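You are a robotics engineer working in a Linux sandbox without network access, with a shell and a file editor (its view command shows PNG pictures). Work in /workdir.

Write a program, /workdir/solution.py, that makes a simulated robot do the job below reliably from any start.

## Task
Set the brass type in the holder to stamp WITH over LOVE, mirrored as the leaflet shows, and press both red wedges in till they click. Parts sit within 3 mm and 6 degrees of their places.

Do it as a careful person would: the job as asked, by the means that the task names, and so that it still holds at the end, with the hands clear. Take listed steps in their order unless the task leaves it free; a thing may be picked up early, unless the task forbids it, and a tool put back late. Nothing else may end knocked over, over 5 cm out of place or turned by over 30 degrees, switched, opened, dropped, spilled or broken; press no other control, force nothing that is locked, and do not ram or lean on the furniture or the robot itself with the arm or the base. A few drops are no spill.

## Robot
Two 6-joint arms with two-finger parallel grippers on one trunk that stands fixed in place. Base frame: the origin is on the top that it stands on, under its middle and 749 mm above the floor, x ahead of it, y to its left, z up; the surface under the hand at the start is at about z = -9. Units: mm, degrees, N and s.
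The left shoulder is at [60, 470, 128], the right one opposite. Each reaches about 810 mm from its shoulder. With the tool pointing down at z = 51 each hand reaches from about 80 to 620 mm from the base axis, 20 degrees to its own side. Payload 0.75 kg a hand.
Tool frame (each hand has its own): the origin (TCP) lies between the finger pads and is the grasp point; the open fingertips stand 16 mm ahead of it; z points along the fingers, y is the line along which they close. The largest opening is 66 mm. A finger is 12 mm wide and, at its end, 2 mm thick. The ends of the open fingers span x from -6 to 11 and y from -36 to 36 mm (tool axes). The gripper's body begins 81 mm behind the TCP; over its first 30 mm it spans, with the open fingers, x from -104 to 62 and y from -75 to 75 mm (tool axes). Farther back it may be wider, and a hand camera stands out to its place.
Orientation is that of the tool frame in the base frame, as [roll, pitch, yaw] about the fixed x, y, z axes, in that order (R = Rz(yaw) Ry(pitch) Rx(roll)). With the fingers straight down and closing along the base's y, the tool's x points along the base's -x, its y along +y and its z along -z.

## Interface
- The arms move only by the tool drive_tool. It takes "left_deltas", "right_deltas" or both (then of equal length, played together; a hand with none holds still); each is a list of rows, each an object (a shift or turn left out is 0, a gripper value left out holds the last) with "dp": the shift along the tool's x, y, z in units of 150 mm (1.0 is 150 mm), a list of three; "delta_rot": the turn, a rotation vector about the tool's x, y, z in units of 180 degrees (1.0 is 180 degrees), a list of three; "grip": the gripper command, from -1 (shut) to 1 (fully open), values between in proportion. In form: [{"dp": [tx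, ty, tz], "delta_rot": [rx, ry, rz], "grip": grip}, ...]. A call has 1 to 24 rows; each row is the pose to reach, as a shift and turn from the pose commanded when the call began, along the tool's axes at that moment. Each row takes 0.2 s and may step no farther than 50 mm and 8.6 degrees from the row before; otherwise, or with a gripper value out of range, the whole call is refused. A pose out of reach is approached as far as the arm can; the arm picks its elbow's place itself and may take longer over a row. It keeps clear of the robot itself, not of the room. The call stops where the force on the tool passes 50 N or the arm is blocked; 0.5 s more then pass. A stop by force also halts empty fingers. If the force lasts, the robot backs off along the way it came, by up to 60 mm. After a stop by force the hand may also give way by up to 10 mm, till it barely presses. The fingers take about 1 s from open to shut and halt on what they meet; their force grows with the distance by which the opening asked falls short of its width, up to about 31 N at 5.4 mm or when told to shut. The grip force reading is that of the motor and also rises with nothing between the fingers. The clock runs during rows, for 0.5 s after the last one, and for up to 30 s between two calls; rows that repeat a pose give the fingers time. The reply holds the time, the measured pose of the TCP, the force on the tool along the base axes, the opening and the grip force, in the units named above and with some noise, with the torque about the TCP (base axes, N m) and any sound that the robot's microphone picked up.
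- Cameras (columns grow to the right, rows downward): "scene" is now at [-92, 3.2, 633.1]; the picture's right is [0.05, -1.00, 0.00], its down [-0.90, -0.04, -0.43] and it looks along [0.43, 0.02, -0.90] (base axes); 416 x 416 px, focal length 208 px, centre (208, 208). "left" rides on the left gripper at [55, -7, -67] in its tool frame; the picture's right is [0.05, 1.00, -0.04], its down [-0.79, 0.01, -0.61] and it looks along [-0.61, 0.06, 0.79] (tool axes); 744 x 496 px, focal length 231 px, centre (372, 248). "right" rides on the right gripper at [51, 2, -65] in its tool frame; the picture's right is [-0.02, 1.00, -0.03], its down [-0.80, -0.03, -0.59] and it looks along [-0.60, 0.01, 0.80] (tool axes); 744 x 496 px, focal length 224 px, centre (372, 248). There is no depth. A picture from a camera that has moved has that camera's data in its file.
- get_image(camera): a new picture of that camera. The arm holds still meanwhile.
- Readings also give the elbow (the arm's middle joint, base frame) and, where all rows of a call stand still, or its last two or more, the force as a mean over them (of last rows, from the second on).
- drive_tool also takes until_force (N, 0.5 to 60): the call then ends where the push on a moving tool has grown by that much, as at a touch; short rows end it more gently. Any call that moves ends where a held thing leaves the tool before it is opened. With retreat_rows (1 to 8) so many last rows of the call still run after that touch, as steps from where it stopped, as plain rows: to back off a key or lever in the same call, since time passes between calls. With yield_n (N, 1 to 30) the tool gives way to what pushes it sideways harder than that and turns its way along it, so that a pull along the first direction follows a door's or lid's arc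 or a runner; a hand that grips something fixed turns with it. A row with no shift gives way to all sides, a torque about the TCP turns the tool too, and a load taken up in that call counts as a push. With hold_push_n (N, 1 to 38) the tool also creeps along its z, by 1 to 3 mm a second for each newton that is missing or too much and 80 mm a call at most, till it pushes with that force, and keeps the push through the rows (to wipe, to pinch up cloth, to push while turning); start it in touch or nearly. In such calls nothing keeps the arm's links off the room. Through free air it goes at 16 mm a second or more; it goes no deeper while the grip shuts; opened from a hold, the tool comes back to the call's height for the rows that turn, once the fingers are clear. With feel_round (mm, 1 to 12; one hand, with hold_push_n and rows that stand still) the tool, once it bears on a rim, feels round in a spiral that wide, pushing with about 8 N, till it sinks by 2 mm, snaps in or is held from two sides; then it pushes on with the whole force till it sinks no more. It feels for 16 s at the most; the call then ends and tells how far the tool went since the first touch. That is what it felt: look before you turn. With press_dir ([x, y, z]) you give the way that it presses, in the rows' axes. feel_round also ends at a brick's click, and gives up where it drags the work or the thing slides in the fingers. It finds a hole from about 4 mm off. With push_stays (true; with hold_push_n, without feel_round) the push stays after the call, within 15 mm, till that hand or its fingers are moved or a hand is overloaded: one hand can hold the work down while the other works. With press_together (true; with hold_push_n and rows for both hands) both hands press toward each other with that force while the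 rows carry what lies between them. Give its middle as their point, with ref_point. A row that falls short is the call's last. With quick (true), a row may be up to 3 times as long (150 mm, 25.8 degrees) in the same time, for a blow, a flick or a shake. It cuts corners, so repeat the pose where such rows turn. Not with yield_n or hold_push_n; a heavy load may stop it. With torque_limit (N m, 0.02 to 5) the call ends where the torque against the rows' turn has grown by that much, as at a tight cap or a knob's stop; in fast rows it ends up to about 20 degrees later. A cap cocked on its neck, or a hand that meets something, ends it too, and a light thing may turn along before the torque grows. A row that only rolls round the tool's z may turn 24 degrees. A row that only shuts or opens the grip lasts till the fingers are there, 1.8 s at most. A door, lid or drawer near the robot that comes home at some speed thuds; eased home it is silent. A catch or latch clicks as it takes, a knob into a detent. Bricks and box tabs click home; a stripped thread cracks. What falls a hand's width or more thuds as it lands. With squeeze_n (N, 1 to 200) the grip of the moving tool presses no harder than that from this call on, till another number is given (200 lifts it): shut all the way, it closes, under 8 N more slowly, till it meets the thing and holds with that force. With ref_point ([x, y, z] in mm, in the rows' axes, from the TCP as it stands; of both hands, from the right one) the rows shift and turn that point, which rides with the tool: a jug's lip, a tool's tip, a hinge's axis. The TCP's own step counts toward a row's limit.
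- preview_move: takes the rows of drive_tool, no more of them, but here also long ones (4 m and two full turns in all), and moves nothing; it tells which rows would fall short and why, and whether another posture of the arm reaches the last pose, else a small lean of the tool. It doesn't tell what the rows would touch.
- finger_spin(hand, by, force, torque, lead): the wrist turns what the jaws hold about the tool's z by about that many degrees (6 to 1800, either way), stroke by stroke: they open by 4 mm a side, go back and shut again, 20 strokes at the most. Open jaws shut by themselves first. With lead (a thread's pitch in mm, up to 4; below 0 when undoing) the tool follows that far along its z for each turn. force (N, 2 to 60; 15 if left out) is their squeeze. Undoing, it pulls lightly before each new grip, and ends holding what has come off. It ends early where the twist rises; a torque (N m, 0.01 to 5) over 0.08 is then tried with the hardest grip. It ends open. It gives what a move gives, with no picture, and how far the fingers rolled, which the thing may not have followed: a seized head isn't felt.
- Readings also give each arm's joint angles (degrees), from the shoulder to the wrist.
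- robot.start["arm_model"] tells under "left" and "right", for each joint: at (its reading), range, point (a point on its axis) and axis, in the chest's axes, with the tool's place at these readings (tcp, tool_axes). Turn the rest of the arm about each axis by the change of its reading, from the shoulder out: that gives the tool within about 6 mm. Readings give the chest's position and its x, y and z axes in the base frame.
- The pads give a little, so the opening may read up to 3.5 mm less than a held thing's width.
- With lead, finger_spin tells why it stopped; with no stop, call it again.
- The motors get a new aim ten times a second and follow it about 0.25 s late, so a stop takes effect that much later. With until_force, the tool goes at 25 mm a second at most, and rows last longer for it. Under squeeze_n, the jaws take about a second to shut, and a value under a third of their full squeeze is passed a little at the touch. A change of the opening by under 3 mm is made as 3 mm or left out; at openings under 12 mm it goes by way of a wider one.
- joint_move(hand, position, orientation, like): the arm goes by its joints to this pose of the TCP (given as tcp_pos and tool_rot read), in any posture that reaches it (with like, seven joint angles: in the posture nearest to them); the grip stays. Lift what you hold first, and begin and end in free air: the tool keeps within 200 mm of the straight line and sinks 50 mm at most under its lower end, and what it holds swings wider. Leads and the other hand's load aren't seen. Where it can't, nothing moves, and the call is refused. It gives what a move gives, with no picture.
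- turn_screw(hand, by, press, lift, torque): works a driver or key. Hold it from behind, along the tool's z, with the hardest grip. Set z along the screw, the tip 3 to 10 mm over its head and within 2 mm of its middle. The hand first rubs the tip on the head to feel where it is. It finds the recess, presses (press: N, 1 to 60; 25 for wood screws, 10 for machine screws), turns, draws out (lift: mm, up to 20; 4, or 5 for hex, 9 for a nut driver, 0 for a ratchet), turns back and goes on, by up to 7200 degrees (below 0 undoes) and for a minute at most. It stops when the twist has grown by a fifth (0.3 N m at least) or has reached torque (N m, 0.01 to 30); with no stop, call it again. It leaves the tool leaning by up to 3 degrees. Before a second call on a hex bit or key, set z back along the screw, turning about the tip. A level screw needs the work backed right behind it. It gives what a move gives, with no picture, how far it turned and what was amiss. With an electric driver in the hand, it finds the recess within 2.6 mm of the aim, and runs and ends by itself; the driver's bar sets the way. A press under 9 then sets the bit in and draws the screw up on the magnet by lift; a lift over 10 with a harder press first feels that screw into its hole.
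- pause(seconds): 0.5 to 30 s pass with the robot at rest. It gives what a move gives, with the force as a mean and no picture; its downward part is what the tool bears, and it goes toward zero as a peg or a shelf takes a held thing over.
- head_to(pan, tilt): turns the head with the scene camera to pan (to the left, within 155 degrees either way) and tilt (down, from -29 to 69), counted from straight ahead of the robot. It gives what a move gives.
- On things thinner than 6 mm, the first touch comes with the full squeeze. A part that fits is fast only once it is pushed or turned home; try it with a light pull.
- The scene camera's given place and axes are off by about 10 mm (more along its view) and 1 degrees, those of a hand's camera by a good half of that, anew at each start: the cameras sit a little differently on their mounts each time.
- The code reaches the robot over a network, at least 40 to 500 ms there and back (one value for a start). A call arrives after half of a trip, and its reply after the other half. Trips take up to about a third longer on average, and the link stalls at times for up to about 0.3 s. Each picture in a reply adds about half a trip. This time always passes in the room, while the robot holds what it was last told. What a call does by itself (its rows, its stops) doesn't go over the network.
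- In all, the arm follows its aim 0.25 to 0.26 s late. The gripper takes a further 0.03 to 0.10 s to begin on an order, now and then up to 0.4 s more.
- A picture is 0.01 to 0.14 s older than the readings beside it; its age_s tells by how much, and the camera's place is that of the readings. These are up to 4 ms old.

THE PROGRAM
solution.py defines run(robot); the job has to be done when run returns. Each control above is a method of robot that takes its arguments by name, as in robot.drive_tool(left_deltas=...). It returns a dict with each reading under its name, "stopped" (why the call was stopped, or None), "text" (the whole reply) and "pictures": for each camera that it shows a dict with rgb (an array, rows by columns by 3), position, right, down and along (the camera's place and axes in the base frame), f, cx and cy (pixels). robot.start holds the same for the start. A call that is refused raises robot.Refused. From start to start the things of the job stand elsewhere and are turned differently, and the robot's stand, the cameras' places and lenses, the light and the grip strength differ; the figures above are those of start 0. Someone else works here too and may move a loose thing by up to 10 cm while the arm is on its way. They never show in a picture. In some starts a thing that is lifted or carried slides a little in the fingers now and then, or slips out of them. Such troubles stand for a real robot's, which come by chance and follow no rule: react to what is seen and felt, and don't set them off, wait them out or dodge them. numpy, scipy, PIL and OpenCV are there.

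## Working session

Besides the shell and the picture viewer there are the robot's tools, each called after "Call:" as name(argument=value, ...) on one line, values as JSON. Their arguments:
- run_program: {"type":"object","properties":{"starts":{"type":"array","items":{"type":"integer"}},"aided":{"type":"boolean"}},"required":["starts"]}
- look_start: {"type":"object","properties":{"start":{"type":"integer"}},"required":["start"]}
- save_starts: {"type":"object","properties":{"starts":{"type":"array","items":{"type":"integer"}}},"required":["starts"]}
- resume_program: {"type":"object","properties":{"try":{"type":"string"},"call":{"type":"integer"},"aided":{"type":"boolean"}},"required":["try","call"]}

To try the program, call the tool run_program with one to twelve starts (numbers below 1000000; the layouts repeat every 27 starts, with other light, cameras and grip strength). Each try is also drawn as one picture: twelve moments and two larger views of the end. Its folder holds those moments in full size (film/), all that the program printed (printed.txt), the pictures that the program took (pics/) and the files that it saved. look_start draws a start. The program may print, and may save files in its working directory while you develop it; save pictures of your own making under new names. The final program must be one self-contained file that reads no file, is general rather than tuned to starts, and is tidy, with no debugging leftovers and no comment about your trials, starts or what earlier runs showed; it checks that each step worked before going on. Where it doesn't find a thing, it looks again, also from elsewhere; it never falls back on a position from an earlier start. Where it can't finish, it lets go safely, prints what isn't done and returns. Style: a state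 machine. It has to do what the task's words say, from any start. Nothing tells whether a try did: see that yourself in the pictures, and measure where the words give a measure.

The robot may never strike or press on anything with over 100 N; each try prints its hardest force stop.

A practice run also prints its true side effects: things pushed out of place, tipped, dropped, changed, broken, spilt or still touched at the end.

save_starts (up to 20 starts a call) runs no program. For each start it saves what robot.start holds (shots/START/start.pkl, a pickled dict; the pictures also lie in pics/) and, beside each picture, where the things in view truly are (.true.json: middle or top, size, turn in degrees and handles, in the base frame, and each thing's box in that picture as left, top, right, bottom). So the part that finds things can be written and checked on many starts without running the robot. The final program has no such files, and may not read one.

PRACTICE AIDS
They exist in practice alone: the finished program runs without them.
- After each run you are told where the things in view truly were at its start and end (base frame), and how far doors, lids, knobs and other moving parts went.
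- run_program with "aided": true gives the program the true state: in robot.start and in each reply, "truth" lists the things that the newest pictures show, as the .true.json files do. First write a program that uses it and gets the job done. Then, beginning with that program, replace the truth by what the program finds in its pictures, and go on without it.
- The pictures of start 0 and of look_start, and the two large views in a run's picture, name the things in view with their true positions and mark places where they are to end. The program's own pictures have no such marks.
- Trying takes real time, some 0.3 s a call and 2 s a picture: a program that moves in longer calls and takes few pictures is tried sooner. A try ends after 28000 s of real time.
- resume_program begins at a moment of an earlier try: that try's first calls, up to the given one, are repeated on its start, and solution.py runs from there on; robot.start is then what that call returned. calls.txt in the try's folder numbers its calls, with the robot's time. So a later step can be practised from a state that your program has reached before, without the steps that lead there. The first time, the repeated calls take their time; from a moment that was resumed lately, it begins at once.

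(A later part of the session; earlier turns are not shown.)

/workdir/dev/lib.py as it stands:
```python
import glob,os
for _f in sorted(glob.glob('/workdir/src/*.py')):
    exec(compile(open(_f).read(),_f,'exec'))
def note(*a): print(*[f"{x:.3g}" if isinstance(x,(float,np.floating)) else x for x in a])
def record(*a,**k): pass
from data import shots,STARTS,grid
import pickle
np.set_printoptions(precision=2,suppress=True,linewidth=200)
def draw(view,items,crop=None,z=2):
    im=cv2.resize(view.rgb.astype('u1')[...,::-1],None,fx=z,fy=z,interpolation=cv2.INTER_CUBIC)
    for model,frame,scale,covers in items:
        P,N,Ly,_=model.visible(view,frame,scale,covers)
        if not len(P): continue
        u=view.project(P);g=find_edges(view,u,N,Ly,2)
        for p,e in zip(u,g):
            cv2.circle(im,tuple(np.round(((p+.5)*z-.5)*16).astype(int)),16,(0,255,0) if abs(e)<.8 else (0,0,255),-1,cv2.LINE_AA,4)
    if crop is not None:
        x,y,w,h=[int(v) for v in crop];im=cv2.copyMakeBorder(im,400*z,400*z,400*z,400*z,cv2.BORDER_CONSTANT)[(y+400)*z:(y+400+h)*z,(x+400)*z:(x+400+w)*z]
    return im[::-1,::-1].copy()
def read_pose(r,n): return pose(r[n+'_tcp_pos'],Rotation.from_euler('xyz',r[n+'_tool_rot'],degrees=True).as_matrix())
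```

```bash
cd /workdir && cat src/65_planning.py src/45_overview.py; sed -n 1,186p src/40_detection.py | grep -n "def unexplained" -A22
```

```text
# ------------------------------------------------------------------------------------ planning

GREATEST_LEAN = 52 * DEG
GRIP_PLAY, HOVER, TRAVEL_HEIGHT = 9.0, 34.0, 65.0
COST_OF_A_PICK = 2.5
CLEAR_SIGHT = rot_y(-20 * DEG)[:, 2]

# The corners of the hand's way to and from a grasp: so far up, and so far back along the fingers.
GRASP_STAGES = ((0, 0), (0, HOVER), (28, HOVER), (53, 0))


class NoView(Setback):
    """No hand can bring its camera over a place."""


@lru_cache(None)
def grasp_turns():
    """The hand's rotations in a part's frame that close the fingers on two opposite faces."""
    return np.array([faces @ rot_z(flip) @ DOWN @ rot_y(angle * DEG)
                     for faces in (UPRIGHT, rot_z(90 * DEG), rot_x(90 * DEG))
                     for flip in (0, np.pi) for angle in range(0, 360, 5)])


def grasps_of(part):
    """The hand's poses in a part's frame. The corners of the fingertips stay above its middle,
    clear of the holder, and reach a little past it from the sides."""
    turns = grasp_turns()
    grasps = np.tile(np.eye(4), (len(turns), 1, 1))
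    grasps[:, :3, :3] = turns
    grasps[:, :2, 3] = turns[:, :2, 2] * (2.2 - 4.5 * np.abs(turns[:, :2, 0]))
    grasps[:, 2, 3] = BODY_HEIGHT * part.scale / 2 - 1.5 * turns[:, 2, 2] + 4.5 * np.abs(turns[:, 2, 0])
    return grasps


def span_of(part, grasp):
    return np.abs(grasp[..., :3, 1]) @ part.size


def grasp_costs(room, arms, part, grasps, along=None):
    """How awkward it is for each arm to get to the part, where it is, and away with each grasp.
    In the holder, along is the way to the letters that are already set."""
    hands = part.frame @ grasps
    lean = np.arccos(np.clip(-hands[:, 2, 2], -1, 1))
    across = np.abs(grasps[:, 1, 1]) > 0.9
    camera_low = (-hands[:, 2, 0]).clip(0)
    if along is None:
        prices = 0.7 * (lean / GREATEST_LEAN) ** 2 + 0.3 * camera_low + 1.5 * ~across
    else:
        over_neighbour = (-hands[:, :3, 2] @ along - (part.size[0] - 12) / 30).clip(0)
        prices = np.where(across, 3 * (lean / GREATEST_LEAN) ** 2 + 3 * camera_low + 20 * over_neighbour, np.inf)
    possible = (lean < GREATEST_LEAN) & (np.abs(hands[:, 2, 1]) < 0.6) & np.isfinite(prices)
    costs = np.full((len(arms), len(grasps)), np.inf)
    spans = span_of(part, grasps).round()
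    for span in np.unique(spans[possible]):
        chosen = possible & (spans == span)
        stages = np.concatenate([pose(up * UP) @ hands[chosen] @ pose(-back * UP) for up, back in GRASP_STAGES])
        costs[:, chosen] = [room.cost(arm, stages, span + GRIP_PLAY).reshape(-1, chosen.sum()).max(0) for arm in arms]
    return np.where(costs + prices < OUT_OF_THE_QUESTION, costs + prices, np.inf)


@dataclass
class Transfer:
    """One pick and place: by which arm, with which grasp, and where to."""
    arm: Arm
    grasp: np.ndarray
    target: np.ndarray
    final: bool
    cost: float


def stopovers(room, part, goal, rests):
    """Poses on the bare table in which the part may be put down to be gripped anew."""
    spots = room.free_spots()
    way = norm(spots - part.middle) + norm(spots - goal[:3, 3])
    merit = np.minimum(room.clearance(spots + 100 * UP), 170) - 0.2 * way
    frames = []
    for _ in range(5):
        if len(spots):
            spot = spots[merit.argmax()]
            frames += [Part.resting(part.name, part.scale, spot, rot_z(yaw * DEG) @ rest).frame
                       for rest in np.unique(np.round(rests), axis=0) for yaw in range(0, 360, 30)]
            apart = norm(spots - spot) > 70
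            spots, merit = spots[apart], merit[apart]
    return frames


def plan_transfer(room, arms, part, goal, failed, blocked):
    """The first pick and place on the cheapest way to bring a part to its goal in the holder.
    A letter not yet read is first stood on the table. Grasps count as dearer if they are like those
    of failed transfers, or close along an axis of the part on which the fingers were blocked."""
    grasps = grasps_of(part)
    goals = [goal, goal @ pose(rotation=rot_z(np.pi))][:1 + (part.name in REVERSIBLE)]
    pick = grasp_costs(room, arms, part, grasps)
    for transfer in failed:
        pick[arms.index(transfer.arm)] += 1.5 * (np.sum(grasp_turns() * transfer.grasp[:3, :3], (1, 2)) > 2.9)
    for axis in blocked:
        pick += 3 * np.abs(grasp_turns()[:, :, 1] @ axis)
    pick = pick.ravel()
    frames = list(goals)
    costs = [grasp_costs(room, arms, part.at(frame), grasps, goal[:3, 0]).ravel() for frame in goals]
    unread = part.name != WEDGE and part.score < SURE
    if unread or np.min(pick + costs) > 2 * COST_OF_A_PICK:
        rests = [UPRIGHT] + part.tumbled * [ON_SIDE, ON_SIDE.T, rot_x(np.arctan2(*part.frame[2, 1:3].round()))]
        frames += stopovers(room, part, goal, rests)
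        costs += [grasp_costs(room, arms, part.at(frame), grasps).ravel() for frame in frames[len(goals):]]
    costs = np.array(costs)
    onward = np.where(np.arange(len(frames)) < len(goals), 0, np.inf)
    for picks in range(5):
        if unread and picks == 2:
            costs[:len(goals)] = onward[:len(goals)] = onward[np.array(frames)[:, 2, 2] < 0.5] = np.inf
        once_held = np.min(costs + onward[:, None], 0)
        onward = np.minimum(onward, COST_OF_A_PICK + np.min(costs + once_held, 1))
    totals = pick + costs + onward[:, None]
    place, choice = np.unravel_index(totals.argmin(), totals.shape)
    note("plan", part.name, arms[choice // len(grasps)].side, "costs", pick[choice], costs[place, choice], onward[place], "grasp z", grasps[choice % len(grasps)][:3, 2], "to", frames[place][:3, 3], frames[place][:3, 2])  #dev
    if np.isinf(totals.min()):
        raise Setback(f"no grasp brings the {part.name} to its place")
    arm, grasp = divmod(choice, len(grasps))
    return Transfer(arms[arm], grasps[grasp], frames[place], place < len(goals), totals.min())


def turning(start, goal, turn, whole_turn):
    """Rotations in small steps from one to another. Of the whole turn that the joints allow,
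    so much is made about the vertical, and the rest as a roll of the hand."""
    end = rot_z(-turn) @ goal
    tilt = unit(np.cross(start[:, 2], end[:, 2])) * np.arccos(min(start[:, 2] @ end[:, 2], 1))
    roll = np.unwrap([turn - whole_turn, yaw_of((spin(tilt) @ start).T @ end)])[1]
    return [rot_z(share * turn) @ spin(share * tilt) @ start @ rot_z(share * roll)
            for share in np.linspace(0, 1, 2 + int((abs(turn - roll) + norm(tilt)) * 6))]


def swinging_path(points, rotations, window):
    """A path over some points. The hand turns within a window between the first and last corner."""
    along = np.r_[0, np.cumsum(norm(np.diff(points, axis=0)) + 1e-6)]
    turns_at = np.linspace(*np.interp(window, (0, 1), (along[1], along[-2])), len(rotations))
    marks = np.unique(np.r_[np.arange(0, along[-1], 25), along, turns_at])
    turned_to = Slerp(turns_at, Rotation.from_matrix(rotations))(marks.clip(turns_at[0], turns_at[-1])).as_matrix()
    positions = np.transpose([np.interp(marks, along, axis) for axis in points.T])
    return list(map(pose, positions, turned_to))


def plan_path(room, arm, goal):
    """A clear path for the hand, which travels over the low things and no higher than needed."""
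    start, floor = arm.hand, room.table + TRAVEL_HEIGHT
    ends = np.array([arm.joints, arm.joints_at(goal)])
    waist, wrist = np.diff([ends[:, 0], ends[:, 5] + ends[:, 3] * np.cos(ends[:, 4])]).ravel()
    turnings = [turning(start[:3, :3], goal[:3, :3], turn, waist - wrist) for turn in (waist, waist - wrist)]
    middle = (start[:3, 3] + goal[:3, 3]) / 2
    detours = [np.zeros(3)] + [rot_z(angle * DEG)[:, 0] * far for far in (60, 130) for angle in range(0, 360, 60)]
    options = [(0.01 * rise + 0.004 * norm(detour) + 0.1 * (window != (0, 1)), rise, detour, window, rotations)
               for rise in (0, 60, 130, 210) for detour in detours
               for window in ((0, 1), (0, 0.05), (0.95, 1), (0.45, 0.55)) for rotations in turnings]
    best_cost, best_path = np.inf, None
    for price, rise, detour, window, rotations in sorted(options, key=lambda option: option[0]):
        if price >= best_cost:
            break
        corners = [(x, y, max(z, floor + rise)) for x, y, z in (start[:3, 3], middle + detour, goal[:3, 3])]
        path = swinging_path(np.array([start[:3, 3], *corners, goal[:3, 3]]), rotations, window)
        costs = room.cost(arm, path, max(arm.opening, 40))
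        jump = np.abs(np.diff(arm.joints_at(np.array(path)), axis=0)).max() > 60 * DEG
        cost = price + np.max(costs - np.linspace(costs[0], costs[-1], len(path))) + 100 * jump
        if cost < best_cost:
            best_cost, best_path = cost, path
    if best_cost > 0.3:  #dev
        note("path", arm.side, best_cost, max(each[2, 3] for each in best_path))  #dev
    if best_cost > OUT_OF_THE_QUESTION:
        raise Setback(f"the {arm.side} hand has no clear path")
    return best_path


def plan_look(room, arms, point, distance, yaws=range(-180, 180, 20), slant=10):
    """An arm and a pose from which its camera sees a point well clear of the fingers.
    slant is the angle wanted between the line of sight and the vertical."""
    best = (OUT_OF_THE_QUESTION, None, None)
    for arm in arms:
        camera = np.array([50.0, 0.0, -83.0]) if arm.mount is None else arm.mount[:3, 3]
        outward = unit(np.cross(point - SHOULDERS[arm.side], UP))
        hands, prices = [], []
        for yaw, lean, reach, farther in itertools.product(yaws, (-25, -10, 5, 15), (0, 15, 30), (0, 40, 100)):
            turn = spin(outward * reach * DEG) @ pointing_down(point, yaw * DEG, lean * DEG)[:3, :3]
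            sight = turn @ CLEAR_SIGHT
            hands.append(pose(point - sight * (distance + farther) - turn @ camera, turn))
            prices.append(0.02 * farther + 0.04 * abs(np.arccos(-sight[2]) / DEG - slant))
        effort = np.abs(arm.joints_at(np.array(hands)) - arm.joints) @ (0.5, 0.3, 0.3, 0.1, 0.1, 0.2)
        costs = room.cost(arm, hands, WIDE_OPEN) + prices + effort + 0.01 * norm(point - SHOULDERS[arm.side])
        best = min(best, (costs.min(), arm, hands[costs.argmin()]), key=lambda option: option[0])
    if best[1] is None:
        raise NoView("no hand can look there")
    return best[1:]


def plan_press(room, arms, point):
    """The arm, and the pose of its shut hand, that press down best on a point."""
    options = []
    for arm in arms:
        outward = unit(np.cross(point - SHOULDERS[arm.side], UP))
        turns = list(itertools.product((0, 6, 12), range(0, 360, 15)))
        hands = [pose(point, spin(outward * reach * DEG) @ rot_z(yaw * DEG) @ DOWN) for reach, yaw in turns]
        prices = [0.15 * reach + 0.01 * norm(point - SHOULDERS[arm.side]) for reach, _ in turns]
        costs = room.cost(arm, hands, 0) + prices
        options.append((costs.min(), arm, hands[costs.argmin()]))
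    cost, arm, hand = min(options, key=lambda option: option[0])
    if cost > OUT_OF_THE_QUESTION:
        raise Setback("no hand reaches the wedge")
    return arm, hand


def plan_put_down(room, arm, part):
    """Where on the bare table an arm can set down the part that it holds."""
    grasp = inverse(part.frame) @ arm.hand
    rests = sorted(BOX_TURNS, key=lambda rest: -rest[2] @ part.frame[2, :3])[:1]
    frames = stopovers(room, part, part.frame, rests)
    costs = room.cost(arm, np.array(frames) @ grasp, arm.opening + GRIP_PLAY)
    return Transfer(arm, grasp, frames[costs.argmin()], False, costs.min())

# ------------------------------------------------------------ the table, seen by the head camera

MAP_CELL = 5.0
MAP_CORNER = np.array([-100.0, -900.0])
MAP_POINTS = np.dstack(np.mgrid[0:240, 0:360]) * MAP_CELL + MAP_CORNER


def disc(diameter):
    return cv2.getStructuringElement(cv2.MORPH_ELLIPSE, (int(diameter / MAP_CELL) | 1,) * 2)


def reshaped(mask, *steps):
    """A mask on the map after these (operation, diameter) steps."""
    for operation, diameter in steps:
        mask = cv2.morphologyEx(mask.astype(np.uint8), operation, disc(diameter))
    return mask > 0


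def hull_mask(points):
    cells = np.round((points - MAP_CORNER) / MAP_CELL)[:, ::-1].astype(np.int32)
    return cv2.fillConvexPoly(np.zeros(MAP_POINTS.shape[:2], np.uint8), cv2.convexHull(cells), 1) > 0


def map_patches(mask, least):
    return [cells[:, ::-1] * MAP_CELL + MAP_CORNER for cells in patches(mask, least / MAP_CELL ** 2)]


def look_up(grid, corner, cell, points):
    cells = np.clip(np.round((points - corner) / cell).astype(int), 0, np.array(grid.shape) - 1)
    return grid[tuple(np.moveaxis(cells, -1, 0))]


class Overview:
    """Where the table's sides, the holder, the trays, red spots, bare table and tall things are, to some 20 mm."""

    def __init__(self, view):
        x, y = MAP_POINTS[..., 0], np.abs(MAP_POINTS[..., 1])
        grey, brown, lighter = self.mixture(view, (x > 50) & (x < 200) & (y < 300), (x > 50) & (x < 520) & (y < 400))
        table = (np.abs(grey) < 0.55 - 0.5 * lighter.clip(0)) & (np.abs(brown) < 0.4) & (lighter > -0.7)
        self.bare = reshaped(table, (cv2.MORPH_OPEN, 20))
        broad = reshaped(table & (x < 700) & (y < 720), (cv2.MORPH_OPEN, 50))
        top = hull_mask(np.concatenate(map_patches(broad, 8000)))
        self.sides = np.array([np.median(np.max(side * MAP_POINTS[..., 1] * top, 1)[50:110]) for side in (1, -1)])
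        wood = reshaped(top & (brown > 0.5), (cv2.MORPH_CLOSE, 15), (cv2.MORPH_OPEN, 70))
        self.trays = [cv2.boxPoints(cv2.minAreaRect(patch.astype(np.float32))) for patch in map_patches(wood, 25000)]
        red = top & (grey > 0.6) & (brown > 0.9 - 0.2 * grey.clip(0, 3.5)) & (grey + brown > 1.9)
        low = reshaped(wood, (cv2.MORPH_CLOSE, 40)) | reshaped(red, (cv2.MORPH_DILATE, 15))
        other = reshaped(~table & ~low, (cv2.MORPH_CLOSE, 10), (cv2.MORPH_OPEN, 25), (cv2.MORPH_CLOSE, 20))
        metal = reshaped(~table & ~wood & (grey > 0.2) & (lighter > -0.7), (cv2.MORPH_OPEN, 10), (cv2.MORPH_CLOSE, 45))
        self.holder = self.find_holder(metal, other, top & (x > 120) & (x < 550) & (y < 300))
        other &= ~hull_mask(box((-72, 80), (-110, 110), (0,))[:, :2] + self.holder)
        amid_clutter = cv2.blur(other.astype(np.float32), (17, 17)) > 0.45
        self.red_spots = [patch.mean(0) for patch in map_patches(red & ~amid_clutter, 40)]
        robot = (norm(MAP_POINTS) < 70) | (x < 180) & (y > 345)
        self.columns = self.find_columns(view.pose[:3, 3], other, top & ~robot)

    @staticmethod
    def mixture(view, mostly_table, work):
        """Each map cell's tint as shares of grey and of the trays' brown in the table's colour,
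        and its brightness against the table's."""
        ground = np.dstack([MAP_POINTS, np.zeros(MAP_POINTS.shape[:2])])
        plan = sample(view.rgb, view.project(apply(inverse(view.pose), ground)))
        logs = np.log(cv2.GaussianBlur(plan, (0, 0), 0.8).clip(0) + 8)
        colour = logs - logs[..., 1:2] * (1, 0, 1)
        colour -= np.median(colour[mostly_table], 0)
        tints = colour[work & (colour[..., 1] > -0.35)][:, ::2]
        kinds = np.array([(0, 0), (0.2, 0.17), (0.39, -0.13)])
        for _ in range(3):
            nearest = np.argmin(norm(tints[:, None] - kinds), 1)
            kinds = np.array([np.median(np.r_[tints[nearest == kind], kinds[kind:kind + 1]], 0) for kind in range(3)])
        shares = (colour[..., ::2] - kinds[0]) @ np.linalg.inv(kinds[1:] - kinds[0])
        return shares[..., 0], shares[..., 1], colour[..., 1]

    @staticmethod
    def find_holder(metal, other, allowed):
        """The holder is a patch of metal of its size with little else round it."""
        inner, outer = cv2.blur(metal.astype(np.float32), (33, 21)), cv2.blur(other.astype(np.float32), (55, 41))
        return MAP_POINTS.reshape(-1, 2)[np.argmax((inner - outer) * allowed)]

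    @staticmethod
    def find_columns(eye, other, allowed):
        """Seen from above, a tall thing is a streak that runs from its foot away from the camera."""
        columns = []
        ranges = np.arange(100, 1300, MAP_CELL)
        inland = reshaped(allowed, (cv2.MORPH_ERODE, 50))
        for angle in np.arange(-85, 85, 0.7) * DEG:
            line = eye[:2] + ranges[:, None] * (np.cos(angle), np.sin(angle))
            covered = np.r_[False, look_up(other, MAP_CORNER, MAP_CELL, line[:-1]), False]
            for first, last in np.flatnonzero(np.diff(covered)).reshape(-1, 2):
                height = eye[2] * (1 - (ranges[first] + 25) / ranges[last])
                if height > 50 and look_up(inland, MAP_CORNER, MAP_CELL, line[first]):
                    columns += [(*spot, min(height + 15, 300)) for spot in line[first:first + 8]]
        return np.array(columns).reshape(-1, 3)
129:def unexplained(view, name, known):
130-    """The pixels of each patch of a part's colour that doesn't belong to one of the known parts."""
131-    mask = tinted(view, name).copy()
132-    for part in known:
133-        corners = apply(inverse(view.pose), part.middle + 1.4 * (part.solid().corners - part.middle))
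134-        if corners[:, 2].min() > 20:
135-            cv2.fillConvexPoly(mask, cv2.convexHull(view.project(corners).astype(np.int32)), 0)
136-    return patches(cv2.morphologyEx(mask, cv2.MORPH_OPEN, np.ones((4, 4), np.uint8)))
137-
138-
139-def patches(mask, least=40):
140-    """The pixels of each connected part of a mask."""
141-    count, labels, stats, _ = cv2.connectedComponentsWithStats(mask.astype(np.uint8))
142-    areas = stats[:, cv2.CC_STAT_AREA]
143-    return [np.argwhere(labels == label)[:, ::-1] for label in range(1, count) if areas[label] >= least]
144-
145-
146-def resting_wedge(view, scale, pixel, ground, covers):
147-    """The wedge that is seen at this pixel, if it rests flat on the ground."""
148-    fits = []
149-    shifts = box(*[np.arange(-6, 6.1, 1.0)] * 2, (0,)) @ view.pose[:3, :3]
150-    for rest in RESTS:
151-        height = Part.resting(WEDGE, scale, ground * UP, rest).middle[2]
```

```bash
cd /workdir && ls runs | tail -20; cat dev/verdict.py; cat dev/show.py; cat dev/devtail.py
```

```text
034_start120
034_start121
034_start122
034_start123
035_start117
035_start118
035_start122
035_start124
035_start125
035_start126
035_start127
035_start128
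036_start40
036_start41
036_start42
036_start43
036_start44
036_start45
036_start46
036_start47
# judges aided runs from the truth in log.pkl, and lists the setbacks
import pickle,sys,re,glob,numpy as np,os
for run in sorted(sum([glob.glob(f'/workdir/runs/{a}*') for a in sys.argv[1:]],[]),key=lambda r:(r.split('_')[0],int(r.split('start')[1]))):
    if not os.path.exists(run+'/notes.txt'): print(run,'no notes');continue
    N=open(run+'/notes.txt').read().splitlines();P=open(run+'/printed.txt').read()
    snaps=sum('snap' in l for l in N if 'REPLY' in l)
    pf=[re.findall(r'[-\d.]+',N[i+1])[-1] for i,l in enumerate(N) if 'REPLY' in l and 'snap' in l and 'press' in N[i+1]]
    print(os.path.basename(run),'OK ' if 'Not done' not in P and 'CRASH' not in P else 'FAIL',N[-1],'snaps',snaps,pf,'picks',sum('STATE PICK' in l for l in N),'search',sum('STATE SEARCH' in l for l in N))
    for l in N:
        if 'SETBACK' in l or 'CRASH' in l or ('REPLY' in l and 'snap' not in l and 'left the tool' not in l): print('    ',l[:170])
    # truth at the end, if logged
    try:
        L=pickle.load(open(run+'/log.pkl','rb'));T=[m['reply']['truth'] for m in L if m['kind']=='call' and m['reply'].get('pictures') and m['reply'].get('truth')]
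        if T:
            last={}
            for t in T[-3:]:
                ws=[x for x in t if 'wedge' in x['name']]
                for x in t:
                    if 'wedge' not in x['name']: last[x['name']]=x
                if len(ws)==2: last['w0'],last['w1']=sorted(ws,key=lambda x:-x['centre'][0])
            order=[['letter %s type'%c for c in 'with']+['w0'],['letter %s type'%c for c in 'love']+['w1']]
            gaps=[np.linalg.norm(np.diff([last[n]['centre'] for n in line],axis=0),axis=1).round() for line in order]
            if max(map(max,gaps))>28: print('     TRUTH BAD',gaps)
    except Exception as e: print('     truth?',repr(e))
from lib import *
import sys
def load(run):
    run=run if run.startswith('/') else f'/workdir/runs/{run}'
    L=pickle.load(open(run+'/log.pkl','rb'))
    pics=[f for f in sorted(glob.glob(run+'/pics/*.png'),key=lambda f:int(os.path.basename(f).split('_')[0])) if not os.path.basename(f).startswith('000')]
    meta={m['pic']:list(m['reply']['pictures'].values())[0] for m in L if m['kind']=='call' and m['reply'].get('pictures')}
    def view(n,fit=None):
        v=View(dict(meta[n],rgb=cv2.imread(pics[n-1])[...,::-1]))
        if fit: v.pose=fit['pose'];v.covers=unpack(fit['fingers'])
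        return v
    return L,view
def unpack(c): return [Solid(*s) for s in c]
def tile(v,f,frame=None,half=70,z=2,text=''):
    fr=inverse(v.pose)@(f['frame'] if frame is None else frame);u=v.project(apply(fr,UP*12))
    im=draw(v,[(part_model(f['name']),fr,f['scale'],unpack(f['covers']))],(u[0]-half,u[1]-half,2*half,2*half),z)
    cv2.putText(im,f"p{f['pic']} {f['name']} {f['score']:.2f} {text}",(2,12),0,.45,(255,255,0));return im
if __name__=='__main__':
    L,view=load(sys.argv[1]);ims=[]
    for a in sys.argv[2:]:
        if a[0]=='f':
            im=cv2.resize(view(int(a[1:])).rgb.astype('u1')[::-1,::-1,::-1],None,fx=.6,fy=.6,interpolation=cv2.INTER_AREA);cv2.putText(im,a,(2,12),0,.45,(255,255,0));ims.append(im);continue
        fs=[m for m in L if m['kind']=='fit' and m['pic']==int(a)]
        ims.append(tile(view(int(a),fs[-1]),fs[-1]))
    cv2.imwrite('/tmp/m.png',grid(ims,min(len(ims),3 if any(a[0]=='f' for a in sys.argv[2:]) else 4)))


import pickle as _pickle, time as _time, traceback as _traceback
np.set_printoptions(precision=2, suppress=True, linewidth=250)
_LOG = []
_N = {"call": 0, "pic": 0, "t": 0}
_OUT = []
def note(*a):
    _OUT.append(f"[{_N['call']} p{_N['pic']} {_N['t']:.0f}s] " + " ".join(f"{x:.3g}" if isinstance(x, (float, np.floating)) else " ".join(str(x).split()) for x in a))
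def record(kind, **kw):
    _LOG.append(dict(kind=kind, call=_N["call"], pic=_N["pic"], **kw))
class _Spy:
    def __init__(s, r): s.r = r; s.start = r.start; s.Refused = r.Refused
    def __getattr__(s, n):
        def f(**kw):
            r = getattr(s.r, n)(**kw); _N["call"] += 1; _N["pic"] += bool(r.get("pictures")); _N["t"] = r.get("time", _N["t"])
            record("call", name=n, kw=kw, reply={k: ({c: {a: b for a, b in p.items() if a != "rgb"} for c, p in v.items()} if k == "pictures" else v) for k, v in r.items()})
            if r.get("stopped") or any(w in r["text"].lower() for w in ("sound", "click", "thud", "heard")): note("REPLY", n, r.get("stopped"), "|", [l for l in r["text"].splitlines() if not l.startswith(("left_", "right_", "chest", "head", "time"))])
            return r
        return f
_run = run
def run(robot):
    t0 = _time.process_time(); record("start", reply={k: v for k, v in robot.start.items() if k != "pictures"})
    try: _run(_Spy(robot))
    except Exception: note("CRASH", _traceback.format_exc()); print("CRASH", _traceback.format_exc()[-600:])
    note("cpu", _time.process_time() - t0)
    _pickle.dump(_LOG, open("log.pkl", "wb")); open("notes.txt", "w").write("\n".join(_OUT) + "\n")
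    print(_OUT[-1])
_fit_part = fit_part
def _pack(solids): return [(s.corners, np.c_[s.normals, s.offsets]) for s in solids]
def fit_part(view, part, doubt, covers=(), *a, **k):
    import sys
    r = _fit_part(view, part, doubt, covers, *a, **k)
    who = sys._getframe(1).f_code.co_name
    if who not in ("upright_letters", "resting_wedge", "fit_in_views"):
        record("fit", who=who, name=part.name, prior=part.frame.copy(), scale=part.scale, doubt=doubt, covers=_pack(covers), fingers=_pack(view.covers), pose=view.pose, a=a, k=k, frame=r.frame.copy(), score=r.score)
    return r
_upright = upright_letters
def upright_letters(view, centre, scale, radius):
    r = _upright(view, centre, scale, radius)
    record("scan", centre=centre, scale=scale, radius=radius, pose=view.pose, fingers=_pack(view.covers), found=[(p.name, p.frame, p.score) for p in r])
    return r
```

```bash
cd /workdir && grep -v "^\[.*\] \(track\|path\|go\|corr\)" runs/036_start43/notes.txt | grep -n "DROPPED\|STATE\|SETBACK\|stray\|examined\|found I\|REPLY" | cut -c1-170 | tail -150 | grep -v "STATE CHOOSE" | head -120
```

```text
256:[199 p71 483s] examined 5 0.23 [ 341.83 -343.19 2.1 ] [-0.12 0.81 0.58]
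258:[199 p71 483s] STATE SEARCH
262:[201 p72 489s] stray [ 374.01 -312.01 12.93]
263:[201 p72 489s] stray [ 351.11 -346.75 12.93]
264:[201 p72 489s] stray [ 353.21 -312.68 12.93]
265:[201 p72 489s] stray [ 351.49 -209.29 12.93]
266:[201 p72 489s] stray [ 324.02 -222.62 12.93]
267:[201 p72 489s] stray [ 218.03 -357.2 12.93]
268:[201 p72 489s] stray [ 184.73 -180.95 12.93]
270:[201 p72 489s] STATE INSPECT
272:[203 p73 492s] STATE EXAMINE
273:[215 p78 522s] examined 5 0.382 [ 372.74 -342.59 -7.64] [-0.22 -0.44 0.87]
275:[215 p78 522s] STATE INSPECT
278:[217 p79 528s] STATE EXAMINE
279:[229 p84 557s] examined 5 0.436 [ 221.52 -328.57 -0.09] [ 0.13 0.65 -0.75]
281:[229 p84 557s] STATE INSPECT
284:[231 p85 562s] found I 0.821 [ 311.8 -139.42 5.69] -6.98 [ 0.02 -0.05 1. ] 95.5
285:[231 p85 562s] found I 0.784 [ 220. -321.5 7.03] -5.42 [-0.02 -0. 1. ] 79.7
287:[231 p85 562s] STATE EXAMINE
289:[244 p90 592s] examined 5 0.228 [ 296.56 -182.64 44.42] [-0.73 0.5 -0.46]
291:[244 p90 592s] STATE INSPECT
293:[246 p91 598s] STATE EXAMINE
294:[257 p96 624s] examined 5 0.203 [ 310. -173.2 30.76] [-0.99 0.08 -0.14]
296:[257 p96 624s] STATE SEARCH
301:[260 p97 636s] stray [ 177.81 -166.11 12.93]
302:[260 p97 636s] stray [ 665.76 -195.96 12.93]
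303:[260 p97 636s] stray [ 774.08 -214.41 12.93]
304:[260 p97 636s] stray [ 610.72 -222.64 12.93]
305:[260 p97 636s] stray [ 770.54 -238.07 12.93]
306:[260 p97 636s] stray [ 707. -255.79 12.93]
307:[260 p97 636s] stray [ 709.28 -271.83 12.93]
309:[260 p97 636s] STATE SEARCH
313:[263 p98 644s] stray [ 179.32 -238.65 12.93]
314:[263 p98 644s] stray [ 371.75 -333.44 12.93]
315:[263 p98 644s] stray [ 370.64 -297.58 12.93]
316:[263 p98 644s] stray [ 641.41 -190.83 12.93]
317:[263 p98 644s] stray [ 697.34 -207.95 12.93]
318:[263 p98 644s] stray [ 756.19 -185.49 12.93]
319:[263 p98 644s] stray [383.15 236.91 12.93]
320:[263 p98 644s] stray [286.29 353.65 12.93]
322:[263 p98 644s] STATE SEARCH
326:[265 p99 649s] stray [331.88 111.73 12.93]
327:[265 p99 649s] stray [ 340.87 -343.63 12.93]
329:[265 p99 649s] STATE SEARCH
333:[267 p100 655s] stray [ 717.73 -186.92 12.93]
334:[267 p100 655s] stray [ 367.44 -292.75 12.93]
336:[267 p100 655s] STATE SEARCH
337:[269 p100 664s] REPLY drive_tool stopped in row 16 (left hand): the arm was blocked; the commanded pose is now the measured one | ["left joints allow a turn about the
338:[269 p100 664s] SETBACK the left arm was stopped: stopped in row 16 (left hand): the arm was blocked; the commanded pose is now the measured one
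339:[269 p100 664s] STATE RECOVER
341:[271 p100 669s] STATE SEARCH
343:[274 p101 674s] stray [580.78 58.34 12.93]
344:[274 p101 674s] stray [499.95 88.22 12.93]
345:[274 p101 674s] stray [502.41 104.76 12.93]
346:[274 p101 674s] stray [585.25 75.51 12.93]
347:[274 p101 674s] stray [588.63 90.21 12.93]
348:[274 p101 674s] stray [593.93 111.53 12.93]
350:[274 p101 674s] STATE INSPECT
352:[276 p102 679s] STATE EXAMINE
354:[281 p104 686s] examined 2 0.533 [543.63 105.87 10.29] [ 0.71 -0.02 0.7 ]
356:[281 p104 686s] STATE INSPECT
357:[283 p105 691s] STATE EXAMINE
358:[287 p107 698s] examined 2 0.587 [489.39 89.84 52.49] [-0.92 -0.3 0.24]
359:[287 p107 698s] STATE PLAN
361:[287 p107 698s] SETBACK no grasp brings the I to its place
362:[287 p107 698s] STATE RECOVER
364:[288 p107 702s] STATE INSPECT
365:[290 p108 704s] STATE EXAMINE
366:[294 p110 712s] examined 2 0.539 [501.41 85.34 47.4 ] [-0.06 -1. -0.04]
368:[294 p110 712s] STATE SEARCH
369:[296 p111 716s] stray [657.36 -73.54 12.93]
370:[296 p111 716s] stray [1200.59 -145.74 12.93]
371:[296 p111 716s] stray [543.03 511.49 12.93]
373:[296 p111 716s] STATE SEARCH
374:[298 p112 721s] stray [ 649.92 -143.11 12.93]
375:[298 p112 721s] stray [ 6586.43 -3268.98 590.89]
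376:[298 p112 721s] stray [663.11 699.76 12.93]
378:[298 p112 721s] STATE SEARCH
380:[302 p113 733s] stray [ 317.53 -110.47 12.93]
381:[302 p113 733s] stray [ 356.3 -111.04 12.93]
382:[302 p113 733s] stray [302.88 103.74 12.93]
383:[302 p113 733s] stray [ 746.15 -158.58 12.93]
385:[302 p113 733s] STATE INSPECT
387:[304 p114 738s] STATE EXAMINE
388:[315 p119 765s] examined 5 0.392 [ 311.51 -141.51 3.49] [-0.02 0.46 -0.89]
390:[315 p119 765s] STATE SEARCH
395:[317 p120 771s] stray [532.82 586.03 12.93]
396:[317 p120 771s] stray [ 372.5 -268.12 12.93]
397:[317 p120 771s] stray [ 186.34 -244.12 12.93]
399:[317 p120 771s] STATE INSPECT
401:[319 p121 776s] STATE EXAMINE
402:[330 p126 804s] examined 5 0.515 [ 383.02 -287.76 -9.51] [-0.31 0.04 0.95]
404:[330 p126 804s] STATE SEARCH
409:[332 p127 812s] stray [ 347.88 -345.17 12.93]
410:[332 p127 812s] stray [ 371.92 -315.51 12.93]
412:[332 p127 812s] STATE SEARCH
414:[335 p128 820s] stray [558.41 468.07 12.93]
416:[335 p128 820s] STATE INSPECT
417:[337 p129 823s] STATE EXAMINE
418:[346 p133 848s] SETBACK the left hand has no clear path
419:[346 p133 848s] STATE RECOVER
421:[347 p133 850s] STATE INSPECT
422:[350 p134 860s] STATE EXAMINE
423:[358 p138 877s] SETBACK the left hand has no clear path
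424:[358 p138 877s] STATE RECOVER
426:[359 p138 880s] STATE INSPECT
427:[361 p139 885s] STATE EXAMINE
428:[369 p143 904s] SETBACK the left hand has no clear path
429:[369 p143 904s] STATE RECOVER
431:[370 p143 907s] STATE INSPECT
432:[372 p144 909s] STATE EXAMINE
433:[381 p148 934s] SETBACK the left hand has no clear path
434:[381 p148 934s] STATE RECOVER
436:[382 p148 936s] STATE INSPECT
437:[385 p149 946s] STATE EXAMINE
438:[393 p153 964s] SETBACK the left hand has no clear path
439:[393 p153 964s] STATE RECOVER
441:[394 p153 966s] STATE INSPECT
442:[396 p154 971s] STATE EXAMINE
443:[404 p158 992s] SETBACK the left hand has no clear path
```

```bash
cd /workdir && grep -n "DROPPED\|STATE\|SETBACK\|stray\|examined\|found I\|REPLY" runs/036_start44/notes.txt | cut -c1-170 | grep -v "STATE CHOOSE" | tail -80
```

```text
186:[144 p48 284s] STATE RECOVER
188:[145 p48 286s] STATE SEARCH
191:[148 p49 290s] stray [363.05 -14.92 14.91]
193:[148 p49 290s] STATE INSPECT
195:[150 p50 296s] STATE EXAMINE
196:[162 p55 327s] examined 5 0.598 [358.27 -41.39 17.76] [-0.16 -0.7 -0.69]
198:[162 p55 327s] STATE SEARCH
200:[164 p56 332s] stray [358.65 -9.79 14.91]
202:[164 p56 332s] STATE SEARCH
205:[166 p57 335s] STATE SEARCH
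207:[168 p58 338s] stray [359.75 -10.62 14.91]
208:[168 p58 338s] stray [-142.89 -225.22 14.91]
210:[168 p58 338s] STATE SEARCH
215:[171 p59 350s] STATE SEARCH
221:[175 p60 359s] found I 0.856 [ 241.29 -226.17 4.38] -8.38 [-0.02 0.01 1. ] 169
222:[175 p60 359s] stray [264.58 191.03 14.91]
224:[175 p60 359s] STATE SEARCH
226:[177 p61 363s] stray [362.44 -11.59 14.91]
227:[177 p61 363s] stray [257.17 197.31 14.91]
229:[177 p61 363s] STATE SEARCH
231:[179 p62 366s] stray [362.4 -12.77 14.91]
233:[179 p62 366s] STATE SEARCH
239:[182 p63 375s] stray [358.11 -2.63 14.91]
241:[182 p63 375s] STATE SEARCH
246:[186 p64 385s] stray [ 764.86 -463.17 14.91]
247:[186 p64 385s] stray [ 767.32 -479.33 14.91]
249:[186 p64 385s] STATE SEARCH
252:[189 p65 393s] STATE SEARCH
256:[192 p66 401s] stray [ 763.23 -405.29 14.91]
258:[192 p66 401s] STATE SEARCH
259:[195 p67 408s] stray [365.46 -8.21 14.91]
261:[195 p67 408s] STATE SEARCH
267:[199 p68 419s] STATE SEARCH
273:[202 p69 429s] STATE SEARCH
277:[205 p70 438s] STATE SEARCH
280:[209 p71 449s] STATE SEARCH
281:[213 p72 461s] stray [357.97 -10.86 14.91]
283:[213 p72 461s] STATE SEARCH
286:[215 p73 465s] STATE SEARCH
289:[218 p74 477s] STATE SEARCH
291:[221 p75 486s] STATE SEARCH
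293:[224 p76 494s] stray [ 613.47 -451.34 14.91]
294:[224 p76 494s] stray [ 734.01 -398.22 14.91]
296:[224 p76 494s] STATE INSPECT
298:[226 p77 497s] STATE EXAMINE
302:[237 p82 526s] examined 5 0.502 [ 589.69 -444.15 31.56] [-0.29 -0.1 0.95]
304:[237 p82 526s] STATE SEARCH
307:[240 p83 538s] stray [ 646.38 -404.8 14.91]
308:[240 p83 538s] stray [ 713.2 -442.5 14.91]
309:[240 p83 538s] stray [ 698.45 -454. 14.91]
310:[240 p83 538s] stray [ 610.94 -448.28 14.91]
311:[240 p83 538s] stray [ 597.19 -467.3 14.91]
312:[240 p83 538s] stray [ 675.7 -502.93 14.91]
313:[240 p83 538s] stray [ 657.11 -520.61 14.91]
314:[240 p83 538s] stray [ 644.14 -535.44 14.91]
316:[240 p83 538s] STATE INSPECT
318:[242 p84 545s] STATE EXAMINE
321:[248 p87 559s] examined 3 0.397 [ 673.2 -415.38 -3.41] [-0.2 0.94 0.28]
323:[248 p87 559s] STATE INSPECT
324:[248 p87 559s] SETBACK no hand can look there
325:[248 p87 559s] STATE RECOVER
327:[249 p87 562s] STATE INSPECT
328:[249 p87 562s] SETBACK no hand can look there
329:[249 p87 562s] STATE RECOVER
331:[250 p87 564s] STATE INSPECT
333:[252 p88 569s] STATE EXAMINE
335:[254 p89 573s] examined 1 0.672 [ 703.13 -476.6 -1.94] [-0.53 0.29 -0.8 ]
336:[254 p89 573s] STATE PLAN
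338:[254 p89 573s] SETBACK no grasp brings the I to its place
339:[254 p89 573s] STATE RECOVER
341:[255 p89 577s] STATE INSPECT
342:[255 p89 577s] SETBACK no hand can look there
343:[255 p89 577s] STATE RECOVER
345:[256 p89 579s] STATE INSPECT
346:[256 p89 579s] SETBACK no hand can look there
347:[256 p89 579s] STATE RECOVER
349:[257 p89 581s] STATE INSPECT
350:[257 p89 581s] SETBACK no hand can look there
351:[257 p89 581s] STATE RECOVER
352:[258 p89 583s] STATE RETREAT
```

```bash
cd /workdir && sed -n 200,258p runs/036_start43/notes.txt | cut -c1-190; echo; sed -n 165,200p runs/036_start44/notes.txt | cut -c1-190
```

```text
[160 p59 379s] found wedge 0.984 [ 334.67 -283.28 9.21] -2.15 [-0.01 0. 1. ] 38.9
[160 p59 379s] stray [ 172.4 -130.93 12.93]
[160 p59 379s] stray [ 182.56 -126.02 12.93]
[160 p59 379s] stray [ 370.68 -316.19 12.93]
[160 p59 379s] stray [221.52 171.79 12.93]
[160 p59 379s] stray [222.09 227.74 12.93]
[160 p59 379s] stray [549.23 613.96 12.93]
[160 p59 379s] stray [ 765.06 -171.71 12.93]
[160 p59 379s] STATE CHOOSE
[160 p59 379s] STATE SEARCH
[163 p60 387s] found T 0.973 [237.6 402.19 12.16] -0.282 [ 0.01 -0. 1. ] 119
[163 p60 387s] found L 0.956 [353.54 421.48 12.42] 0.00679 [-0. -0.01 1. ] 43.7
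[163 p60 387s] stray [524.2 460.09 12.93]
[163 p60 387s] stray [575.16 476.58 12.93]
[163 p60 387s] STATE CHOOSE
[163 p60 387s] STATE SEARCH
[166 p61 394s] found H 0.94 [ 221.44 -325.28 10.26] -2.14 [ 0. -0.01 1. ] 78.4
[166 p61 394s] found E 0.918 [ 214.8 -250.63 10.46] -1.82 [ 0.01 -0. 1. ] -176
[166 p61 394s] stray [ 175.82 -157.55 12.93]
[166 p61 394s] STATE CHOOSE
[166 p61 394s] STATE SEARCH
[168 p62 400s] found wedge 0.839 [124.83 67.66 2.66] -5.81 [ 1. -0.04 -0.01] 148
[168 p62 400s] stray [334.37 -89.21 12.93]
[168 p62 400s] stray [327.92 75.43 12.93]
[168 p62 400s] stray [574.67 143.06 12.93]
[168 p62 400s] stray [211.56 259.62 12.93]
[168 p62 400s] stray [203.8 394.79 12.93]
[168 p62 400s] STATE CHOOSE
[168 p62 400s] STATE SEARCH
[172 p63 412s] found O 0.954 [257.6 276.97 8.8 ] -3.52 [-0.01 0. 1. ] -5.16
[172 p63 412s] found A 0.949 [247.22 339.96 10.76] -1.72 [0.01 0.01 1. ] -83.6
[172 p63 412s] found wedge 0.928 [123.18 71.79 2.4 ] -6.12 [ 0.04 1. -0.01] -152
[172 p63 412s] STATE CHOOSE
[172 p63 412s] STATE SEARCH
[173 p63 417s] path right 0.521 269
[175 p64 422s] found V 0.943 [ 216.37 -141.9 7.96] -4.33 [ 0. -0. 1.] 124
[175 p64 422s] found E 0.951 [ 216.41 -251.81 9.17] -3.09 [-0. 0. 1.] -176
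[175 p64 422s] found H 0.969 [ 222.73 -326.56 9.89] -2.44 [-0. 0.01 1. ] 78.7
[175 p64 422s] found I 0.795 [ 321.74 -137.11 -0.9 ] -13.3 [-0. -0.01 1. ] 94
[175 p64 422s] stray [ 350.56 -336.44 12.93]
[175 p64 422s] stray [210.47 265.32 12.93]
[175 p64 422s] stray [321.9 190.98 12.93]
[175 p64 422s] stray [375.22 235.36 12.93]
[175 p64 422s] stray [205.11 393.04 12.93]
[175 p64 422s] STATE CHOOSE
[175 p64 422s] STATE SEARCH
[175 p64 422s] path right 0.521 270
[177 p64 432s] REPLY drive_tool stopped in row 19 (left hand): the arm was blocked (upper arm on something outside); the commanded pose is now the measured one | ["left joints allow a turn a
[177 p64 432s] SETBACK the left arm was stopped: stopped in row 19 (left hand): the arm was blocked (upper arm on something outside); the commanded pose is now the measured one
[177 p64 432s] STATE RECOVER
[179 p64 437s] STATE CHOOSE
[179 p64 437s] STATE SEARCH
[180 p64 438s] sync left [ 0.03 0.06 0.45 -0.01 0.05 0.05] None
[182 p64 443s] sync right [ 0.07 0.35 0.55 -0.04 -0.02 0.07] None
[185 p65 450s] stray [ 365.46 -330.66 12.93]
[185 p65 450s] stray [ 342.17 -341.16 12.93]
[185 p65 450s] stray [ 306.67 -361.34 12.93]
[185 p65 450s] stray [ 359.16 -246.41 12.93]
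[185 p65 450s] stray [ 340.05 -197.23 12.93]

[129 p42 259s] STATE SEARCH
[130 p42 260s] sync left [-0.02 1.42 0.47 0.09 0.16 -0.06] None
[132 p43 264s] found W 0.93 [361.43 -52.19 15.67] 2.59 [-0.03 0.01 1. ] -92.1
[132 p43 264s] found I 0.949 [363.2 -22.5 14.06] 0.632 [-0.05 0.03 1. ] 89
[132 p43 264s] stray [274.43 189.12 14.91]
[132 p43 264s] STATE CHOOSE
[132 p43 264s] STATE INSPECT
[134 p44 267s] found W 0.903 [359.8 -51.11 19.36] 6.32 [-0.03 0. 1. ] -91.5
[134 p44 267s] found I 0.911 [361.77 -22.16 17.28] 3.99 [-0.05 0.02 1. ] 89.3
[134 p44 267s] STATE PLAN
[134 p44 267s] plan I left costs 0.0951 0.639 0 grasp z [-0.17 0. -0.98] to [359.65 -28.19 10.74] [0. 0. 1.]
[134 p44 267s] STATE PICK
[136 p45 273s] track 0.912 [ 0. 0.32 -1.36 2.42 0.7 0.51] ground 6.48
[138 p46 275s] track 0.89 [-0.39 -0.34 0.13 -0.57 0.8 -0.12] ground 6.85
[140 p47 277s] track 0.893 [ 0.01 0.47 -0.04 0.63 -0.45 0.11] ground 6.64
[140 p47 277s] at grasp [ 0.3 0.88 -1.07 0.28 -0.58 0.15] 36
[141 p47 279s] closed 26 26.7 30.3
[143 p48 282s] in hand I 0.797 [-0.6 -0.1 -0.9 0.9 0.4 0.3] 0.797 [-0.6 -0.1 -0.9 0.9 0.4 0.3]
[143 p48 282s] STATE INSERT
[144 p48 284s] REPLY drive_tool stopped in row 6 (left hand): the held thing left the tool; the commanded pose is now the measured one | ["left joints allow a turn about the tool's z of: [14
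[144 p48 284s] SETBACK the left arm was stopped: stopped in row 6 (left hand): the held thing left the tool; the commanded pose is now the measured one
[144 p48 284s] STATE RECOVER
[145 p48 286s] STATE CHOOSE
[145 p48 286s] STATE SEARCH
[146 p48 287s] sync left [-0.01 1.45 0.41 0.1 0.15 -0.05] None
[148 p49 290s] found W 0.909 [360.76 -53.83 16.06] 3.04 [-0.02 0.01 1. ] -92.5
[148 p49 290s] stray [363.05 -14.92 14.91]
[148 p49 290s] STATE CHOOSE
[148 p49 290s] STATE INSPECT
[150 p50 296s] found W 0.907 [358.72 -50.63 19.06] 6.25 [0. 0.01 1. ] -92.6
[150 p50 296s] STATE EXAMINE
[162 p55 327s] examined 5 0.598 [358.27 -41.39 17.76] [-0.16 -0.7 -0.69]
[162 p55 327s] STATE CHOOSE
[162 p55 327s] STATE SEARCH
[164 p56 332s] found W 0.915 [358.7 -54.73 13.58] 0.404 [0.01 0.03 1. ] -92.3
[164 p56 332s] stray [358.65 -9.79 14.91]
```

```bash
cd /workdir && sed -n 95,128p src/40_detection.py; sed -n 146,186p src/40_detection.py; grep -n "class Part" -A60 src/30_models.py
```

```text
    ground = plane_grid(int(2 * radius / step), step) + centre
    points = apply(inverse(view.pose), ground + UP * TYPE_HEIGHT * scale)
    plan = cv2.GaussianBlur(np.log(sample(view.layers[BRIGHT], view.project(points)).clip(0) + 40), (0, 0), 0.6)
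    inner = np.s_[15:-15, 15:-15]
    busy = cv2.blur((plan - cv2.blur(plan, (7, 7))) ** 2, (11, 11))[inner] > 0.008
    busy[busy] = view.shows(points[inner][busy])
    patterns, masks = face_patterns()
    rows, columns = np.nonzero(busy)
    matches = np.zeros((len(rows), patterns.shape[1]), np.float32)
    for batch in batches(len(rows)):
        windows = sliding_window_view(plan, (31, 31))[rows[batch], columns[batch]].reshape(-1, 31 * 31)
        matches[batch] = windows @ patterns / np.sqrt(windows ** 2 @ masks - (windows @ masks) ** 2 + 0.015)
    return ground[inner][busy], matches.reshape(-1, len(GLYPHS), len(FACE_YAWS))


def upright_letters(view, centre, scale, radius):
    """The letters that stand round this point on the ground."""
    spots, matches = face_matches(view, centre, scale, radius)
    left, letters = matches.max((1, 2)), []
    while np.any(left > 0.5) and len(letters) < 20:
        away, fits = norm(spots - spots[left.argmax()]), []
        near = matches[away < 9]
        for letter in np.argsort(-near.max((0, 2)))[:4]:
            spot, yaw = np.unravel_index(near[:, letter].argmax(), near[:, letter].shape)
            name = list(GLYPHS)[letter]
            for flip in (0, np.pi)[:1 if name in REVERSIBLE else 2]:
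                guess = Part.resting(name, scale, spots[away < 9][spot], rot_z(FACE_YAWS[yaw] + flip))
                fits.append(fit_part(view, guess, in_camera(view, spread(8, (1, 1, 8))), reaches=(2.5, 2, 1.5, 1.5)))
        letters.append(max(fits, key=lambda fit: fit.score))
        left[away < (18 if letters[-1].score >= SURE else 10) * scale] = 0
    return [letter for letter in letters if letter.score > 0.7
            and not any(other.score > letter.score and norm(other.middle - letter.middle) < 15 for other in letters)]


def resting_wedge(view, scale, pixel, ground, covers):
    """The wedge that is seen at this pixel, if it rests flat on the ground."""
    fits = []
    shifts = box(*[np.arange(-6, 6.1, 1.0)] * 2, (0,)) @ view.pose[:3, :3]
    for rest in RESTS:
        height = Part.resting(WEDGE, scale, ground * UP, rest).middle[2]
        spot = np.r_[view.on_plane(pixel, height)[:2], ground]
        frames = [inverse(view.pose) @ Part.resting(WEDGE, scale, spot, rot_z(yaw * DEG) @ rest).frame
                  for yaw in range(0, 180, 10)]
        for frame in rough_poses(view, part_model(WEDGE), frames, scale, shifts, 2, covers, blur=1.5):
            wedge = fit_part(view, Part(WEDGE, view.pose @ frame, scale), in_camera(view, spread(4, (1, 1, 8))), covers)
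            wedge.score -= 0.002 * max(abs(wedge.ground - ground) - 3, 0) ** 2
            fits.append(wedge)
    return max(fits, key=lambda fit: fit.score)


def held_part(view, part, hand, covers):
    """A part between the fingers: as it sat before, unless the picture shows that it has slid
    or, more clearly still, that it has swung."""
    def merit(each):
        swung = norm(difference(each.frame, part.frame)[3:]) / DEG
        return each.score - 0.05 * (each is not steady) - min(0.025 * swung, 0.3)

    doubt = in_camera(view, spread((0.4, 0.3, 0.4), 0.6), hand[:3, :3])
    steady = fit_part(view, part, doubt, covers, (2, 1.5, 1.5))
    fingers = inverse(view.pose) @ hand
    shifts = box(np.arange(-9, 9.1, 0.9), (0,), np.arange(-9, 12.1, 1.2)) @ fingers[:3, :3].T
    fits = [steady]
    for swings, leeway, count in (((0,), 0.6, 3), (range(-42, 43, 6), 4, 4)):
        frames = [fingers @ pose(rotation=rot_y(swing * DEG)) @ inverse(hand) @ part.frame for swing in swings]
        doubt = in_camera(view, spread((1.5, 0.3, 1.5), (0.6, leeway, 0.6)), hand[:3, :3])
        fits += [fit_part(view, part.at(view.pose @ frame), doubt, covers, (3, 2, 1.5))
                 for frame in rough_poses(view, part.model, frames, part.scale, shifts, count, covers, blur=1.5)]
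    note("in hand", part.name, *[x for each in (steady, max(fits, key=merit)) for x in (each.score, (difference(inverse(hand) @ each.frame, inverse(hand) @ part.frame) / spread(1, 1)).round(1))])  #dev
    return max(fits, key=merit)


def grounded(view, part, ground):
    """The part moved along the line of sight till it rests at this height."""
    sight = unit(part.middle - view.pose[:3, 3])
    return part.at(shifted(part.frame, sight * (ground - part.ground) / sight[2]))
141:class Part:
142-    """A letter or a wedge, with how well the picture that it was found in agrees with it."""
143-    name: str
144-    frame: np.ndarray
145-    scale: float
146-    score: float = 1.0
147-
148-    @classmethod
149-    def resting(cls, name, scale, spot, rotation):
150-        """The part as it lies, so turned, with its middle over a spot on the ground."""
151-        size = size_of(name) * scale
152-        middle = spot + UP * (np.abs(rotation[2]) @ size / 2)
153-        return cls(name, pose(middle - rotation[:, 2] * size[2] / 2, rotation), scale)
154-
155-    def at(self, frame):
156-        return Part(self.name, frame, self.scale, self.score)
157-
158-    @property
159-    def size(self):
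160-        return size_of(self.name) * self.scale
161-
162-    @property
163-    def middle(self):
164-        return apply(self.frame, UP * self.size / 2)
165-
166-    @property
167-    def ground(self):
168-        return self.middle[2] - np.abs(self.frame[2, :3]) @ self.size / 2
169-
170-    @property
171-    def tumbled(self):
172-        return bool(self.frame[2, 2] < 0.8)
173-
174-    @property
175-    def model(self):
176-        return part_model(self.name, self.tumbled)
177-
178-    def solid(self, margin=0.0):
179-        return body_of(self.name).at(self.frame, margin, self.scale)
```

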